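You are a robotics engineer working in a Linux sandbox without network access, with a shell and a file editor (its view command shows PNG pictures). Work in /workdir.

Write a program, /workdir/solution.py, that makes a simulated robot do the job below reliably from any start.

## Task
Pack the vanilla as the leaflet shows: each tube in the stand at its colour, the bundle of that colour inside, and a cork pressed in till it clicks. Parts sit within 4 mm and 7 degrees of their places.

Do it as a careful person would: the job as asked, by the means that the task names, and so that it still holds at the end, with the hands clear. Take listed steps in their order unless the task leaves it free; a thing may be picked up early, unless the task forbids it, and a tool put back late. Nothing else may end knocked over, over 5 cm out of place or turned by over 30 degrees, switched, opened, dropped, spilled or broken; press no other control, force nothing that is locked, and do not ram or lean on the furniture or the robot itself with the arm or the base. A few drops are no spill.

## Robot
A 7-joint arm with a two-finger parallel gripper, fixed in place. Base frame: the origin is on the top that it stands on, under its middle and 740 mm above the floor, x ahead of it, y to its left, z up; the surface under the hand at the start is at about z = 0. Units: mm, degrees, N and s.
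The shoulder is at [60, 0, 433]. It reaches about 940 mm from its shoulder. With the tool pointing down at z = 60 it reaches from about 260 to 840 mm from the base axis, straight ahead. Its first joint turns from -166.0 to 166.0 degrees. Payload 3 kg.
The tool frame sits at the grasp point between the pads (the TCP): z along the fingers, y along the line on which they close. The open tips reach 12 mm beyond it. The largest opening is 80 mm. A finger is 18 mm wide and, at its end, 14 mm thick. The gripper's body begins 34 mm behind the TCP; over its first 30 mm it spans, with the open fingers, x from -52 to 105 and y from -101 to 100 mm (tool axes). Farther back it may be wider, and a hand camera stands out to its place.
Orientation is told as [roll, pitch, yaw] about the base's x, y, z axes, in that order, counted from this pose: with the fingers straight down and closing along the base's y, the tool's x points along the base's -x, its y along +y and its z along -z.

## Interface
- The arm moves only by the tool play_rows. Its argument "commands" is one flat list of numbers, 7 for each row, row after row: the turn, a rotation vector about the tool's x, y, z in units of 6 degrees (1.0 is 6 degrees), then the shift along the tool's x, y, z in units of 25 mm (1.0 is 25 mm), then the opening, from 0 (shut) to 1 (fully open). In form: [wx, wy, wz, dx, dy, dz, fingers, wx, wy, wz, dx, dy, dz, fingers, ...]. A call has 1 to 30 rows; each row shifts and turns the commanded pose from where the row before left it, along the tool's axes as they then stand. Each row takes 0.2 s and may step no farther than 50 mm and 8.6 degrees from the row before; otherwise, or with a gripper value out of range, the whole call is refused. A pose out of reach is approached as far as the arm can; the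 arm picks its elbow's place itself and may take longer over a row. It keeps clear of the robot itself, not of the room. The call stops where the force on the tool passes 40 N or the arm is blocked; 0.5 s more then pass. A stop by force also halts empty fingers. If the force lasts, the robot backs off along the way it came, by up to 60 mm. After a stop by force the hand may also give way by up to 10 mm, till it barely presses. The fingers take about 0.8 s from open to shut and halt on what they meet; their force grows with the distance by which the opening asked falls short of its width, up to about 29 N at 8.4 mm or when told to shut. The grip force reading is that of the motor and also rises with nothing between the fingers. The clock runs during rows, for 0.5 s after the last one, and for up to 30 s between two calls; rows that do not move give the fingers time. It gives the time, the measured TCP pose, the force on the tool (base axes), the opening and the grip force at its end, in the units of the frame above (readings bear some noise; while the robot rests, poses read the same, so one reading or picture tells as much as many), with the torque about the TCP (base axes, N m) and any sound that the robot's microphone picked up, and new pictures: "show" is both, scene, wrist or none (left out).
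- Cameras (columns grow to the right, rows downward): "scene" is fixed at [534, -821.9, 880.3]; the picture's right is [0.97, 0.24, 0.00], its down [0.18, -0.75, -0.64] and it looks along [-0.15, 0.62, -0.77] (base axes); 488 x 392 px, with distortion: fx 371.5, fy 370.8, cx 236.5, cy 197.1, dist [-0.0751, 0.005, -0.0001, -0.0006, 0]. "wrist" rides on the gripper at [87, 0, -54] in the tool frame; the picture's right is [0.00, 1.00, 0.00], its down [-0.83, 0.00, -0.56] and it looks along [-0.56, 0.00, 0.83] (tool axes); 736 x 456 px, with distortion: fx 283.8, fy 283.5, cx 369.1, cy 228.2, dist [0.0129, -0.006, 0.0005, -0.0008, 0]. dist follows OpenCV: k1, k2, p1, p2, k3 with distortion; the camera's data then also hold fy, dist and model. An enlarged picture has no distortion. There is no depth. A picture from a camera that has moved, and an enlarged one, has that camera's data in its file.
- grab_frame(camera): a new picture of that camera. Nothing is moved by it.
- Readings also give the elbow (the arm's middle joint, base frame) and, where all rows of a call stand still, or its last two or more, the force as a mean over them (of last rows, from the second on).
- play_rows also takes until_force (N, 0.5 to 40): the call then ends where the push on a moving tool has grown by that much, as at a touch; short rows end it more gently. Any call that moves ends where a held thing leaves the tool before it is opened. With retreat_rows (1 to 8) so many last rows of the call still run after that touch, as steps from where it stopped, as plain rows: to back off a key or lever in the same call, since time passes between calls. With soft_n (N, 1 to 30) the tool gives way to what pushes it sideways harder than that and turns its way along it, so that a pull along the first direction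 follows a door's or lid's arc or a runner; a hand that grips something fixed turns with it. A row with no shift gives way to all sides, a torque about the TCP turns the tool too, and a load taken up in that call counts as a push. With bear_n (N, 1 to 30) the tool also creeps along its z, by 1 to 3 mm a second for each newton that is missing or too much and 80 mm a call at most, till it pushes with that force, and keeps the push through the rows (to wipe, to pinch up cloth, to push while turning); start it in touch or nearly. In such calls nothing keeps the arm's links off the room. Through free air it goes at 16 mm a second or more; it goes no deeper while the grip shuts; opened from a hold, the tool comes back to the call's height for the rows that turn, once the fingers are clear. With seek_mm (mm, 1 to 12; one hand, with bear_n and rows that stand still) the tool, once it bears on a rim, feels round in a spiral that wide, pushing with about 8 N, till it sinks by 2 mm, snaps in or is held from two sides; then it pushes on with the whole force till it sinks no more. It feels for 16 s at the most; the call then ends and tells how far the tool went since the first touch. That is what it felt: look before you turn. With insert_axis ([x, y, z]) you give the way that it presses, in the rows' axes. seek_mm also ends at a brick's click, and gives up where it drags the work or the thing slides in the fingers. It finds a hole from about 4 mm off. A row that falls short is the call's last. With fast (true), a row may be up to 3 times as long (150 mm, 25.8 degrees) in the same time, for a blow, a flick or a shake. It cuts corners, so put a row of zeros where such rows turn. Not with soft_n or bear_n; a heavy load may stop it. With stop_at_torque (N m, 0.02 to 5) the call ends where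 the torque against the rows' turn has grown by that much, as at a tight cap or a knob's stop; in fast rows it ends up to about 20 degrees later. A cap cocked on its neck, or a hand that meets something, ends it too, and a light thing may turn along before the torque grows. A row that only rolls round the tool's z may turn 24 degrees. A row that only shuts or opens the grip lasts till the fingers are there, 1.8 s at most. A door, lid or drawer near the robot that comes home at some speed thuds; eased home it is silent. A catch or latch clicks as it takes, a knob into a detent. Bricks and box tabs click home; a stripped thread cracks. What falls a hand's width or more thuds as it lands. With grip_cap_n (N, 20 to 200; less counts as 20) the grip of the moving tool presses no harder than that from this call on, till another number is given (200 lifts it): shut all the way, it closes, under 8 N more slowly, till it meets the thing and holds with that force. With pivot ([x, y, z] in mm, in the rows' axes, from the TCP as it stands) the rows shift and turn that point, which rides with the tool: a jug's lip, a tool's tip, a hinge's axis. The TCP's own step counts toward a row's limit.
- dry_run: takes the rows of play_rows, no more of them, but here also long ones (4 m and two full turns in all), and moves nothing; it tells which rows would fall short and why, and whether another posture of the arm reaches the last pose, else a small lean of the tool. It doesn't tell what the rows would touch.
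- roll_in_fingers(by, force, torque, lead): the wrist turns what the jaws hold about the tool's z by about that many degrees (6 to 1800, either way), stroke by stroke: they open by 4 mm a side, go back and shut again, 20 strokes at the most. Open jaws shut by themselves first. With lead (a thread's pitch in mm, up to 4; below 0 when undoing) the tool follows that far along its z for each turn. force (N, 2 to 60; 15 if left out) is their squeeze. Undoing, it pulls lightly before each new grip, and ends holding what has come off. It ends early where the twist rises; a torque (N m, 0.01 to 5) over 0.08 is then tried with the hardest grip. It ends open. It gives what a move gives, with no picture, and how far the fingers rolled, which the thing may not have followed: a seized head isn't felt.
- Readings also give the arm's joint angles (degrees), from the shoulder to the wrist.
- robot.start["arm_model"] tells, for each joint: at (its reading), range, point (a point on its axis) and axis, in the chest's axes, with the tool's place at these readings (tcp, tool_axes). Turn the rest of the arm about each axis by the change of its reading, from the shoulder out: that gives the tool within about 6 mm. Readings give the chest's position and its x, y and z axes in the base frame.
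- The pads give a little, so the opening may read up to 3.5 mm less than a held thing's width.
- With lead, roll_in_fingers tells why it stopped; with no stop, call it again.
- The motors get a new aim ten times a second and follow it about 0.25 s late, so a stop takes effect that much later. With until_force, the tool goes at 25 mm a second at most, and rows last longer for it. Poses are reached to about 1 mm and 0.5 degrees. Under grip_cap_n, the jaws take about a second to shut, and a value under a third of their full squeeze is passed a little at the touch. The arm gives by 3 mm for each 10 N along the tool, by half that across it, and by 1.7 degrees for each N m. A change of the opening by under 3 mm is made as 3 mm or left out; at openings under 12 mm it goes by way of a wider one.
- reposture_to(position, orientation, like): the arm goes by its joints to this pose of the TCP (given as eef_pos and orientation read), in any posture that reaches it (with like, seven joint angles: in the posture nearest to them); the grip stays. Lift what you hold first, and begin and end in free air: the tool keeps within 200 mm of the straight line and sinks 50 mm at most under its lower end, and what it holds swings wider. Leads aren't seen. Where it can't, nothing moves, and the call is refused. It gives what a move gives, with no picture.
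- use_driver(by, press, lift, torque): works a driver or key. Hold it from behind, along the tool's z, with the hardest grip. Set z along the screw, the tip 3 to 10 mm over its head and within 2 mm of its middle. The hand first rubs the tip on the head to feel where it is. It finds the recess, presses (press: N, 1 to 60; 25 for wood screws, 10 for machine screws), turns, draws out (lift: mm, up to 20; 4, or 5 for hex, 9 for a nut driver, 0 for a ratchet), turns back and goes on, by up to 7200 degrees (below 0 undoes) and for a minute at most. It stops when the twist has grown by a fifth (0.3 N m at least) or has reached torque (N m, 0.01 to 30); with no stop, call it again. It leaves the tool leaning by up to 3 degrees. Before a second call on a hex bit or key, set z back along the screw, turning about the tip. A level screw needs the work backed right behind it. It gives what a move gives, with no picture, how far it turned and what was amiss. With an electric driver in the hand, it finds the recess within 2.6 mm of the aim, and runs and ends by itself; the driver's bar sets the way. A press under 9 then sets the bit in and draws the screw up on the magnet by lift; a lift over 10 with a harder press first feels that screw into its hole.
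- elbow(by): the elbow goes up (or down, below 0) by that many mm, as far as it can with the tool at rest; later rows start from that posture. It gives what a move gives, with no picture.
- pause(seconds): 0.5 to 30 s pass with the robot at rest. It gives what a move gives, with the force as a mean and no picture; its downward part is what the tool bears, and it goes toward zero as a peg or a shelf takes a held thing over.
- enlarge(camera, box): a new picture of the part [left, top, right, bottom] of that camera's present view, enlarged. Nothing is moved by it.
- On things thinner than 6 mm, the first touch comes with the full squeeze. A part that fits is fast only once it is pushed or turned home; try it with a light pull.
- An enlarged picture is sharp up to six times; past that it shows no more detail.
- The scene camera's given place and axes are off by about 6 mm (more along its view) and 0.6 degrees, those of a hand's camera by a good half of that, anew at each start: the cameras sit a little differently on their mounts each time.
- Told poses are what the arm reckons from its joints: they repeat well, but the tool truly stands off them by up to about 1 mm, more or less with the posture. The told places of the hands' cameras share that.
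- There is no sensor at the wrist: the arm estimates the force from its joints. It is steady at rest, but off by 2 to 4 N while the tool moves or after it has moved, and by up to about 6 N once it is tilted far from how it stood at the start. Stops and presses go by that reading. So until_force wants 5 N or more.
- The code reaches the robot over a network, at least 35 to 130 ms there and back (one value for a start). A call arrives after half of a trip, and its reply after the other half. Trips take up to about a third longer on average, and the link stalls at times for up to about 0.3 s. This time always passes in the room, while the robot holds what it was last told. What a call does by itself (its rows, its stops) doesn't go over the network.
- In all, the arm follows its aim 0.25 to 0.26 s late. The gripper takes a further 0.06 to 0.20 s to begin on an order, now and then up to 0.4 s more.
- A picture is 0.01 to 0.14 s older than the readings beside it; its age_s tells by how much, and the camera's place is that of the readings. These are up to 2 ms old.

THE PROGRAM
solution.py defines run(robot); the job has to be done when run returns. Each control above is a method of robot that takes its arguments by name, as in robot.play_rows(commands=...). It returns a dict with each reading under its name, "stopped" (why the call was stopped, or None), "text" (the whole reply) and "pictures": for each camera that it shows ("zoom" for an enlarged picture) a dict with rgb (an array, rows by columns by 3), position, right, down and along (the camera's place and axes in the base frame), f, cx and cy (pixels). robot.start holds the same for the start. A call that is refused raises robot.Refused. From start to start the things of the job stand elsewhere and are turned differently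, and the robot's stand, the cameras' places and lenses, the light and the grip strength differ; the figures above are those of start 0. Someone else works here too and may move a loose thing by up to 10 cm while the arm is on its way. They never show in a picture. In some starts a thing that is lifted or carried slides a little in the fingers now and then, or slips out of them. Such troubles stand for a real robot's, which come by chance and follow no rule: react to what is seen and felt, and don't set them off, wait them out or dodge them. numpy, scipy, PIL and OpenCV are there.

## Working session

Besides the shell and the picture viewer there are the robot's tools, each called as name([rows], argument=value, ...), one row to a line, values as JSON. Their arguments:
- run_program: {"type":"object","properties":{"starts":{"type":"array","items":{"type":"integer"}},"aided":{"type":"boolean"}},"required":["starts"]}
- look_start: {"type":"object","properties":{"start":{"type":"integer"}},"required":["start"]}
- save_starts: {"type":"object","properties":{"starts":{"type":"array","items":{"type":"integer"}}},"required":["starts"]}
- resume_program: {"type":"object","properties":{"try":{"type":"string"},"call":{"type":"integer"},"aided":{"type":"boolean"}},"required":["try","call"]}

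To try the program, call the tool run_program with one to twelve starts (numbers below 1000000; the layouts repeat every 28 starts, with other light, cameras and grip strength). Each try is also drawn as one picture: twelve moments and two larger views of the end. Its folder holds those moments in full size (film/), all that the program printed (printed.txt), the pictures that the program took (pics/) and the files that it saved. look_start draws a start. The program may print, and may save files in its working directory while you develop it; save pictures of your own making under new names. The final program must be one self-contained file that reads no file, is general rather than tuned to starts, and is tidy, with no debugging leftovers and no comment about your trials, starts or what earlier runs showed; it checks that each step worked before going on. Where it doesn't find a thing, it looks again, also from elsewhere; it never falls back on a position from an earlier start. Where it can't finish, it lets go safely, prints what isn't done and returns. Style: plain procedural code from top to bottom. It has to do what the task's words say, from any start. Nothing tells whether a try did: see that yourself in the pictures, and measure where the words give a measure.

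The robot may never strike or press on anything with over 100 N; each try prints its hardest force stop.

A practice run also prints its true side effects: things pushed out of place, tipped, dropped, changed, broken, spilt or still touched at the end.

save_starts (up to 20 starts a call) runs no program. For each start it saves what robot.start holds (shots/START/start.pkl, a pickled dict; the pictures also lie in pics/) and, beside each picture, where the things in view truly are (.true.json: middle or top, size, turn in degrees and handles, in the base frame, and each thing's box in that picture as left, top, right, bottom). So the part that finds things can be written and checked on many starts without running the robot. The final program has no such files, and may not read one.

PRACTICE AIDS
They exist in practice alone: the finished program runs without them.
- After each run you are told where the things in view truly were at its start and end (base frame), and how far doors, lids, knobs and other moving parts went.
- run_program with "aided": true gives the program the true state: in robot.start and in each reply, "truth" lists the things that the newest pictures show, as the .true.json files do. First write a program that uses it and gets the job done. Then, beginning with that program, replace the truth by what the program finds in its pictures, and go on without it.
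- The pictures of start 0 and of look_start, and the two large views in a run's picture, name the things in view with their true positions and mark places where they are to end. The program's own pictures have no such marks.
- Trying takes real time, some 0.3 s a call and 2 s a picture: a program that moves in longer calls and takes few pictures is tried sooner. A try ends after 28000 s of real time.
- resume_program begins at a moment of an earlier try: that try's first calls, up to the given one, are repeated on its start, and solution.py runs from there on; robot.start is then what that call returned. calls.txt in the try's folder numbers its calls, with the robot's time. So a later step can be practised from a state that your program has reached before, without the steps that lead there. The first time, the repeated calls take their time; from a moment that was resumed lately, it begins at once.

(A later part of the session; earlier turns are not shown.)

run_program(starts=[105,106,107,108,109,110,111])

```text
start 105: the program ran to its end; ended at 700 s after 412 calls; force stops 0; side effects: none; picture: runs/034_start105/film.png
truly, at the start (base frame, mm): vanilla stand middle [402.0, 345.0, 17.0], turned 52.0 degrees; red label tube middle [166.0, 384.0, 75.0], turned 51.0 degrees; red tied vanilla bundle middle [668.0, 326.0, 22.0], turned -4.0 degrees; yellow label tube middle [62.0, 361.0, 75.0], turned -8.0 degrees; yellow tied vanilla bundle middle [564.0, 333.0, 22.0], turned -4.0 degrees; green label tube middle [228.0, 346.0, 75.0], turned -148.0 degrees; green tied vanilla bundle middle [720.0, 323.0, 22.0], turned -4.0 degrees; blue label tube middle [123.0, 258.0, 75.0], turned -136.0 degrees; blue tied vanilla bundle middle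 [616.0, 330.0, 22.0], turned -4.0 degrees; cork stopper middle [671.0, 209.0, 13.0], turned 146.0 degrees; cork stopper middle [248.0, 195.0, 13.0], turned 6.0 degrees; cork stopper middle [621.0, 108.0, 13.0], turned 160.0 degrees; cork stopper middle [671.0, 491.0, 13.0], turned 103.0 degrees; vanilla leaflet middle [338.0, 594.0, 133.0], turned 1.0 degrees
truly, at the end (base frame, mm): vanilla stand middle [402.0, 345.0, 17.0], turned 52.0 degrees; red label tube middle [341.0, 267.0, 83.0], turned 15.0 degrees; red tied vanilla bundle middle [343.0, 265.0, 77.0], turned 80.0 degrees; yellow label tube middle [382.0, 319.0, 83.0], turned -56.0 degrees; yellow tied vanilla bundle middle [383.0, 317.0, 77.0], turned -90.0 degrees; green label tube middle [423.0, 371.0, 83.0], turned -149.0 degrees; green tied vanilla bundle middle [422.0, 370.0, 77.0], turned -90.0 degrees; blue label tube middle [464.0, 423.0, 83.0], turned -28.0 degrees; blue tied vanilla bundle middle [461.0, 422.0, 77.0], turned -115.0 degrees; cork stopper middle [382.0, 319.0, 159.0], turned 171.0 degrees; cork stopper middle [341.0, 267.0, 159.0], turned -79.0 degrees; cork stopper middle [423.0, 371.0, 159.0], turned -165.0 degrees; cork stopper middle [464.0, 423.0, 159.0], turned 103.0 degrees; drying rest middle [642.0, 328.0, 7.0], turned -4.0 degrees; vanilla leaflet middle [338.0, 594.0, 133.0], turned 1.0 degrees
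All four tubes are in the stand, filled and corked.

start 106: the program ran to its end; ended at 738 s after 433 calls; force stops 0; side effects: none; picture: runs/034_start106/film.png
truly, at the start (base frame, mm): vanilla stand middle [509.0, 184.0, 17.0], turned -46.0 degrees; red label tube middle [615.0, 223.0, 75.0], turned 150.0 degrees; red tied vanilla bundle middle [318.0, -35.0, 22.0], turned -149.0 degrees; yellow label tube middle [632.0, 381.0, 75.0], turned -119.0 degrees; yellow tied vanilla bundle middle [407.0, 19.0, 22.0], turned -149.0 degrees; green label tube middle [695.0, 226.0, 75.0], turned -36.0 degrees; green tied vanilla bundle middle [273.0, -62.0, 22.0], turned -149.0 degrees; blue label tube middle [712.0, 410.0, 75.0], turned 173.0 degrees; blue tied vanilla bundle middle [362.0, -8.0, 22.0], turned -149.0 degrees; cork stopper middle [403.0, 145.0, 13.0], turned -94.0 degrees; cork stopper middle [228.0, -195.0, 13.0], turned -147.0 degrees; cork stopper middle [195.0, 7.0, 13.0], turned 147.0 degrees; cork stopper middle [352.0, 279.0, 13.0], turned -47.0 degrees
truly, at the end (base frame, mm): vanilla stand middle [509.0, 184.0, 17.0], turned -46.0 degrees; red label tube middle [440.0, 256.0, 83.0], turned 162.0 degrees; red tied vanilla bundle middle [441.0, 256.0, 77.0], turned 109.0 degrees; yellow label tube middle [486.0, 208.0, 83.0], turned -131.0 degrees; yellow tied vanilla bundle middle [486.0, 209.0, 77.0], turned -53.0 degrees; green label tube middle [532.0, 161.0, 83.0], turned -36.0 degrees; green tied vanilla bundle middle [532.0, 162.0, 77.0], turned 66.0 degrees; blue label tube middle [579.0, 113.0, 83.0], turned 173.0 degrees; blue tied vanilla bundle middle [577.0, 113.0, 77.0], turned -31.0 degrees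; cork stopper middle [486.0, 208.0, 159.0], turned -118.0 degrees; cork stopper middle [579.0, 113.0, 159.0], turned 8.0 degrees; cork stopper middle [532.0, 161.0, 159.0], turned -9.0 degrees; cork stopper middle [440.0, 256.0, 159.0], turned -47.0 degrees; vanilla leaflet middle [713.0, 18.0, 133.0], turned -138.0 degrees; drying rest middle [340.0, -22.0, 7.0], turned -149.0 degrees
All four tubes are in the stand, filled and corked.

start 107: the program ran to its end; ended at 749 s after 444 calls; force stops 0; side effects: none; picture: runs/034_start107/film.png
truly, at the start (base frame, mm): vanilla stand middle [209.0, -283.0, 17.0], turned -30.0 degrees; red label tube middle [332.0, -126.0, 75.0], turned 6.0 degrees; red tied vanilla bundle middle [287.0, -560.0, 22.0], turned -84.0 degrees; yellow label tube middle [294.0, 15.0, 75.0], turned 53.0 degrees; yellow tied vanilla bundle middle [276.0, -457.0, 22.0], turned -84.0 degrees; green label tube middle [182.0, -88.0, 75.0], turned -19.0 degrees; green tied vanilla bundle middle [292.0, -612.0, 22.0], turned -84.0 degrees; blue label tube middle [262.0, -70.0, 75.0], turned 68.0 degrees; blue tied vanilla bundle middle [281.0, -508.0, 22.0], turned -84.0 degrees; cork stopper middle [280.0, -726.0, 13.0], turned 146.0 degrees; cork stopper middle [107.0, -595.0, 13.0], turned -128.0 degrees; cork stopper middle [395.0, -532.0, 13.0], turned -134.0 degrees; cork stopper middle [451.0, -617.0, 13.0], turned 9.0 degrees; drying rest middle [284.0, -534.0, 7.0], turned -84.0 degrees
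truly, at the end (base frame, mm): vanilla stand middle [209.0, -283.0, 17.0], turned -30.0 degrees; red label tube middle [124.0, -232.0, 83.0], turned 55.0 degrees; red tied vanilla bundle middle [123.0, -232.0, 77.0], turned 174.0 degrees; yellow label tube middle [181.0, -267.0, 83.0], turned -114.0 degrees; yellow tied vanilla bundle middle [182.0, -267.0, 77.0], turned 174.0 degrees; green label tube middle [237.0, -299.0, 83.0], turned -55.0 degrees; green tied vanilla bundle middle [237.0, -299.0, 77.0], turned 174.0 degrees; blue label tube middle [294.0, -334.0, 83.0], turned 115.0 degrees; blue tied vanilla bundle middle [295.0, -332.0, 77.0], turned -176.0 degrees; cork stopper middle [124.0, -232.0, 159.0], turned -118.0 degrees; cork stopper middle [237.0, -299.0, 159.0], turned -103.0 degrees; cork stopper middle [181.0, -267.0, 159.0], turned 178.0 degrees; cork stopper middle [294.0, -334.0, 159.0], turned 21.0 degrees; drying rest middle [284.0, -534.0, 7.0], turned -84.0 degrees
All four tubes are in the stand, filled and corked.

start 108: the program ran to its end; ended at 702 s after 395 calls; force stops 0; side effects: none; picture: runs/034_start108/film.png
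truly, at the start (base frame, mm): vanilla stand middle [441.0, 224.0, 17.0], turned 49.0 degrees; red label tube middle [629.0, 286.0, 75.0], turned -24.0 degrees; red tied vanilla bundle middle [275.0, -56.0, 22.0], turned -119.0 degrees; yellow label tube middle [612.0, 441.0, 75.0], turned -72.0 degrees; yellow tied vanilla bundle middle [326.0, 35.0, 22.0], turned -119.0 degrees; green label tube middle [429.0, 335.0, 75.0], turned -27.0 degrees; green tied vanilla bundle middle [250.0, -101.0, 22.0], turned -119.0 degrees; blue label tube middle [715.0, 288.0, 75.0], turned -135.0 degrees; blue tied vanilla bundle middle [300.0, -10.0, 22.0], turned -119.0 degrees; cork stopper middle [249.0, 338.0, 13.0], turned 145.0 degrees; cork stopper middle [249.0, 225.0, 13.0], turned -154.0 degrees; cork stopper middle [368.0, 273.0, 13.0], turned 28.0 degrees; cork stopper middle [340.0, 396.0, 13.0], turned -23.0 degrees
truly, at the end (base frame, mm): vanilla stand middle [441.0, 224.0, 17.0], turned 49.0 degrees; red label tube middle [376.0, 149.0, 83.0], turned -24.0 degrees; red tied vanilla bundle middle [377.0, 150.0, 77.0], turned 90.0 degrees; yellow label tube middle [420.0, 199.0, 83.0], turned -61.0 degrees; yellow tied vanilla bundle middle [420.0, 200.0, 77.0], turned 90.0 degrees; green label tube middle [463.0, 249.0, 83.0], turned -39.0 degrees; green tied vanilla bundle middle [463.0, 249.0, 77.0], turned 78.0 degrees; blue label tube middle [506.0, 299.0, 83.0], turned -123.0 degrees; blue tied vanilla bundle middle [506.0, 298.0, 77.0], turned 66.0 degrees; cork stopper middle [420.0, 199.0, 159.0], turned 110.0 degrees; cork stopper middle [376.0, 149.0, 159.0], turned -154.0 degrees; cork stopper middle [463.0, 249.0, 159.0], turned 28.0 degrees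; cork stopper middle [506.0, 299.0, 159.0], turned -49.0 degrees; vanilla leaflet middle [729.0, 111.0, 133.0], turned -134.0 degrees
All four tubes are in the stand, filled and corked.

start 109: the program ran to its end; ended at 696 s after 415 calls; force stops 0; side effects: none; picture: runs/034_start109/film.png
truly, at the start (base frame, mm): vanilla stand middle [299.0, 521.0, 17.0], turned -78.0 degrees; red label tube middle [427.0, 591.0, 75.0], turned 25.0 degrees; red tied vanilla bundle middle [338.0, 206.0, 22.0], turned -88.0 degrees; yellow label tube middle [343.0, 799.0, 75.0], turned -74.0 degrees; yellow tied vanilla bundle middle [334.0, 310.0, 22.0], turned -88.0 degrees; green label tube middle [275.0, 801.0, 75.0], turned 123.0 degrees; green tied vanilla bundle middle [340.0, 154.0, 22.0], turned -88.0 degrees; blue label tube middle [424.0, 697.0, 75.0], turned 4.0 degrees; blue tied vanilla bundle middle [336.0, 258.0, 22.0], turned -88.0 degrees; cork stopper middle [414.0, 482.0, 13.0], turned 147.0 degrees; cork stopper middle [140.0, 592.0, 13.0], turned -162.0 degrees; cork stopper middle [222.0, 191.0, 13.0], turned -76.0 degrees; cork stopper middle [192.0, 521.0, 13.0], turned 18.0 degrees; drying rest middle [337.0, 232.0, 7.0], turned -88.0 degrees; vanilla leaflet middle [568.0, 580.0, 133.0], turned -88.0 degrees; orange middle [610.0, 51.0, 35.0], turned -90.0 degrees
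truly, at the end (base frame, mm): vanilla stand middle [299.0, 521.0, 17.0], turned -78.0 degrees; red label tube middle [278.0, 618.0, 83.0], turned 36.0 degrees; red tied vanilla bundle middle [280.0, 618.0, 77.0], turned 90.0 degrees; yellow label tube middle [292.0, 553.0, 83.0], turned -13.0 degrees; yellow tied vanilla bundle middle [292.0, 553.0, 77.0], turned 66.0 degrees; green label tube middle [305.0, 489.0, 83.0], turned 135.0 degrees; green tied vanilla bundle middle [306.0, 489.0, 77.0], turned 102.0 degrees; blue label tube middle [319.0, 424.0, 83.0], turned 4.0 degrees; blue tied vanilla bundle middle [320.0, 424.0, 77.0], turned 125.0 degrees; cork stopper middle [278.0, 618.0, 159.0], turned -180.0 degrees; cork stopper middle [305.0, 489.0, 159.0], turned 173.0 degrees; cork stopper middle [292.0, 553.0, 159.0], turned -136.0 degrees; cork stopper middle [319.0, 424.0, 159.0], turned 5.0 degrees; drying rest middle [337.0, 232.0, 7.0], turned -88.0 degrees; vanilla leaflet middle [568.0, 580.0, 133.0], turned -88.0 degrees
All four tubes are in the stand, filled and corked.

start 110: the program ran to its end; ended at 680 s after 400 calls; force stops 0; side effects: none; picture: runs/034_start110/film.png
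truly, at the start (base frame, mm): vanilla stand middle [450.0, 136.0, 17.0], turned 10.0 degrees; red label tube middle [359.0, 251.0, 75.0], turned -135.0 degrees; red tied vanilla bundle middle [741.0, 239.0, 22.0], turned -4.0 degrees; yellow label tube middle [167.0, 285.0, 75.0], turned 108.0 degrees; yellow tied vanilla bundle middle [637.0, 246.0, 22.0], turned -4.0 degrees; green label tube middle [277.0, 308.0, 75.0], turned -67.0 degrees; green tied vanilla bundle middle [793.0, 236.0, 22.0], turned -4.0 degrees; blue label tube middle [133.0, 351.0, 75.0], turned -88.0 degrees; blue tied vanilla bundle middle [689.0, 243.0, 22.0], turned -4.0 degrees; cork stopper middle [662.0, -33.0, 13.0], turned -51.0 degrees; cork stopper middle [466.0, 261.0, 13.0], turned 128.0 degrees; cork stopper middle [622.0, 31.0, 13.0], turned 18.0 degrees; cork stopper middle [708.0, 381.0, 13.0], turned -159.0 degrees; vanilla leaflet middle [450.0, 489.0, 133.0], turned 0.0 degrees; drying rest middle [715.0, 241.0, 7.0], turned -4.0 degrees
truly, at the end (base frame, mm): vanilla stand middle [450.0, 136.0, 17.0], turned 10.0 degrees; red label tube middle [353.0, 118.0, 83.0], turned -135.0 degrees; red tied vanilla bundle middle [351.0, 120.0, 77.0], turned -70.0 degrees; yellow label tube middle [418.0, 129.0, 83.0], turned -72.0 degrees; yellow tied vanilla bundle middle [418.0, 130.0, 77.0], turned 78.0 degrees; green label tube middle [483.0, 142.0, 83.0], turned -103.0 degrees; green tied vanilla bundle middle [481.0, 142.0, 77.0], turned -148.0 degrees; blue label tube middle [548.0, 154.0, 83.0], turned -148.0 degrees; blue tied vanilla bundle middle [546.0, 153.0, 77.0], turned -149.0 degrees; cork stopper middle [418.0, 129.0, 159.0], turned -27.0 degrees;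 cork stopper middle [353.0, 118.0, 159.0], turned 129.0 degrees; cork stopper middle [483.0, 142.0, 159.0], turned 31.0 degrees; cork stopper middle [548.0, 154.0, 159.0], turned -171.0 degrees; drying rest middle [715.0, 241.0, 7.0], turned -4.0 degrees
All four tubes are in the stand, filled and corked.

start 111: the program ran to its end; ended at 674 s after 395 calls; force stops 0; side effects: none; picture: runs/034_start111/film.png
truly, at the start (base frame, mm): vanilla stand middle [348.0, 292.0, 17.0], turned -8.0 degrees; red label tube middle [183.0, 446.0, 75.0], turned -17.0 degrees; red tied vanilla bundle middle [648.0, 282.0, 22.0], turned -7.0 degrees; yellow label tube middle [103.0, 328.0, 75.0], turned 63.0 degrees; yellow tied vanilla bundle middle [544.0, 294.0, 22.0], turned -7.0 degrees; green label tube middle [286.0, 174.0, 75.0], turned 112.0 degrees; green tied vanilla bundle middle [699.0, 276.0, 22.0], turned -7.0 degrees; blue label tube middle [30.0, 426.0, 75.0], turned 110.0 degrees; blue tied vanilla bundle middle [596.0, 288.0, 22.0], turned -7.0 degrees; cork stopper middle [832.0, 161.0, 13.0], turned 55.0 degrees; cork stopper middle [448.0, 406.0, 13.0], turned 81.0 degrees; cork stopper middle [350.0, 134.0, 13.0], turned 56.0 degrees; cork stopper middle [632.0, 159.0, 13.0], turned -130.0 degrees; drying rest middle [622.0, 285.0, 7.0], turned -7.0 degrees; vanilla leaflet middle [331.0, 587.0, 133.0], turned -1.0 degrees
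truly, at the end (base frame, mm): vanilla stand middle [348.0, 292.0, 17.0], turned -8.0 degrees; red label tube middle [250.0, 308.0, 83.0], turned -18.0 degrees; red tied vanilla bundle middle [250.0, 306.0, 77.0], turned 126.0 degrees; yellow label tube middle [315.0, 298.0, 83.0], turned 15.0 degrees; yellow tied vanilla bundle middle [317.0, 296.0, 77.0], turned 114.0 degrees; green label tube middle [381.0, 287.0, 83.0], turned -105.0 degrees; green tied vanilla bundle middle [381.0, 287.0, 77.0], turned -90.0 degrees; blue label tube middle [446.0, 278.0, 83.0], turned 49.0 degrees; blue tied vanilla bundle middle [446.0, 278.0, 77.0], turned 102.0 degrees; cork stopper middle [315.0, 298.0, 159.0], turned -114.0 degrees; cork stopper middle [250.0, 308.0, 159.0], turned 104.0 degrees; cork stopper middle [381.0, 287.0, 159.0], turned 19.0 degrees; cork stopper middle [446.0, 278.0, 159.0], turned -119.0 degrees; drying rest middle [622.0, 285.0, 7.0], turned -7.0 degrees; vanilla leaflet middle [331.0, 587.0, 133.0], turned -1.0 degrees
All four tubes are in the stand, filled and corked.
```

```bash
cd /workdir; for d in runs/033_start* runs/034_start*; do echo "== $d"; cat $d/printed.txt | head -20; ls $d | tr '\n' ' '; echo; done 2>&1 | head -120
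```

```text
== runs/033_start100
All four tubes are in the stand, filled and corked.
calls.txt film film.png pics printed.txt solution.py 
== runs/033_start101
All four tubes are in the stand, filled and corked.
calls.txt film film.png pics printed.txt solution.py 
== runs/033_start102
All four tubes are in the stand, filled and corked.
calls.txt film film.png pics printed.txt solution.py 
== runs/033_start103
Setback: the green bundle slipped out of the fingers.
Setback: the green bundle had to be freed first.
All four tubes are in the stand, filled and corked.
calls.txt film film.png pics printed.txt solution.py 
== runs/033_start104
All four tubes are in the stand, filled and corked.
calls.txt film film.png pics printed.txt solution.py 
== runs/033_start98
All four tubes are in the stand, filled and corked.
calls.txt film film.png pics printed.txt solution.py 
== runs/033_start99
All four tubes are in the stand, filled and corked.
calls.txt film film.png pics printed.txt solution.py 
== runs/034_start105
All four tubes are in the stand, filled and corked.
calls.txt film film.png pics printed.txt solution.py 
== runs/034_start106
All four tubes are in the stand, filled and corked.
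calls.txt film film.png pics printed.txt solution.py 
== runs/034_start107
All four tubes are in the stand, filled and corked.
calls.txt film film.png pics printed.txt solution.py 
== runs/034_start108
All four tubes are in the stand, filled and corked.
calls.txt film film.png pics printed.txt solution.py 
== runs/034_start109
All four tubes are in the stand, filled and corked.
calls.txt film film.png pics printed.txt solution.py 
== runs/034_start110
All four tubes are in the stand, filled and corked.
calls.txt film film.png pics printed.txt solution.py 
== runs/034_start111
All four tubes are in the stand, filled and corked.
calls.txt film film.png pics printed.txt solution.py 
```

View /workdir/runs/034_start105/film.png

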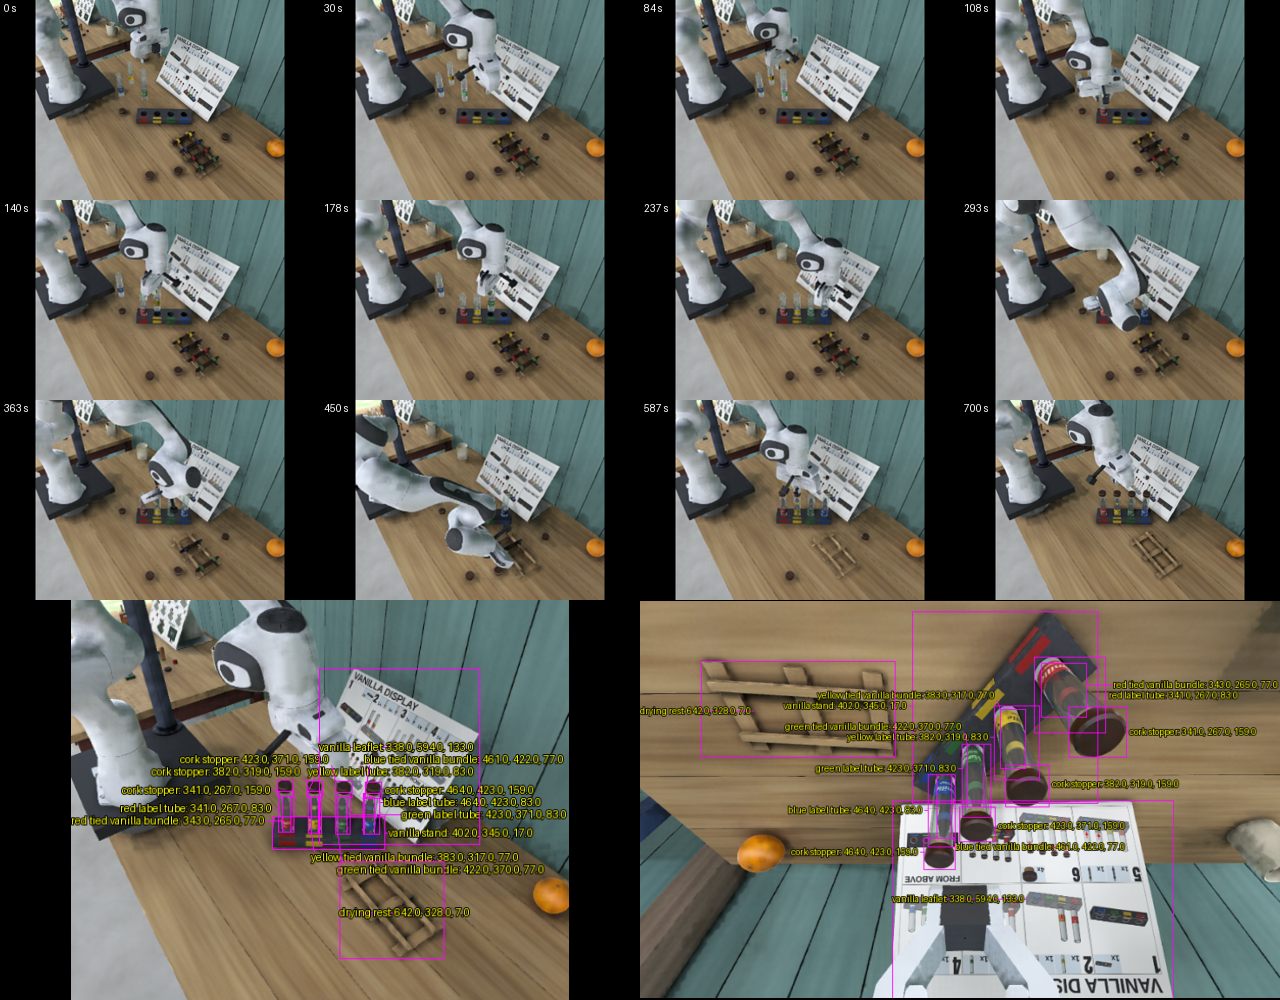

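View /workdir/runs/033_start103/film.png

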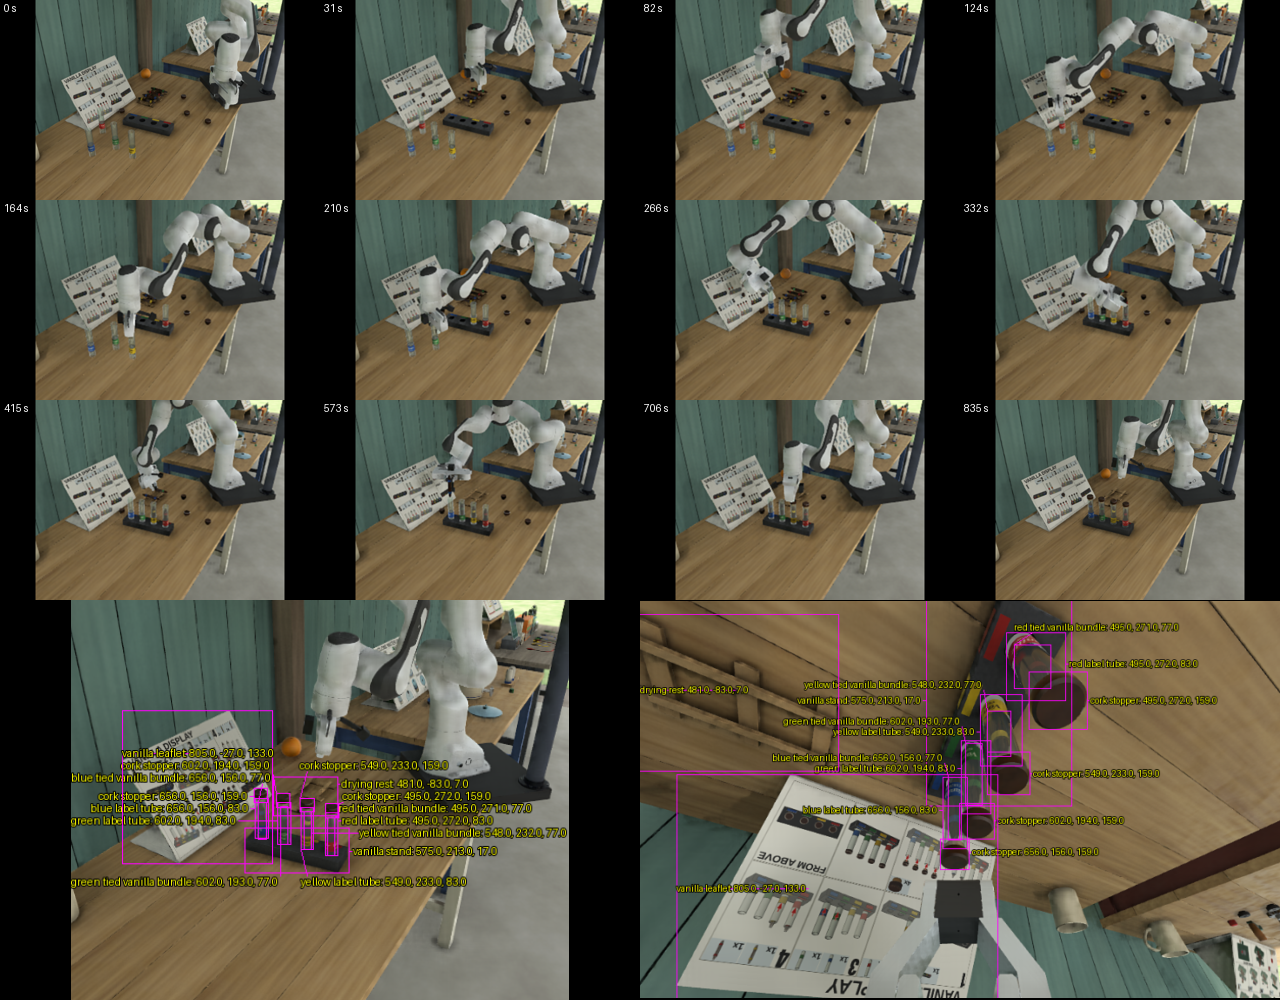

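```bash
cd /workdir; cmp solution.py runs/034_start111/solution.py && cmp solution.py runs/033_start98/solution.py && echo "identical to tested file"; python3 -m py_compile solution.py && echo compiles; grep -nE "^(import|from) " solution.py; echo "--- suspicious:"; grep -nEi "open\(|pickle|imwrite|imread|\.save\(|np\.load|truth|debug|todo|trial|start [0-9]" solution.py; echo "--- prints:"; grep -n "print(" solution.py
```

```text
identical to tested file
compiles
1:import itertools
2:from types import SimpleNamespace
4:import cv2
5:import numpy as np
6:from scipy import ndimage, optimize
7:from scipy.spatial.transform import Rotation
--- suspicious:
--- prints:
1428:        print(f"While backing off: {trouble}.")
1445:            print(f"While putting down: {trouble}.")
1469:            print(f"Setback: {trouble}.")
1475:            print(f"Setback: {trouble}.")
1504:            print(f"Setback: {trouble}.")
1538:        print(f"Stopping: {trouble}.")
1540:        print(f"Not done: the {parts[k].kind} at {parts[k].slot}.")
1542:        print("All four tubes are in the stand, filled and corked.")
```

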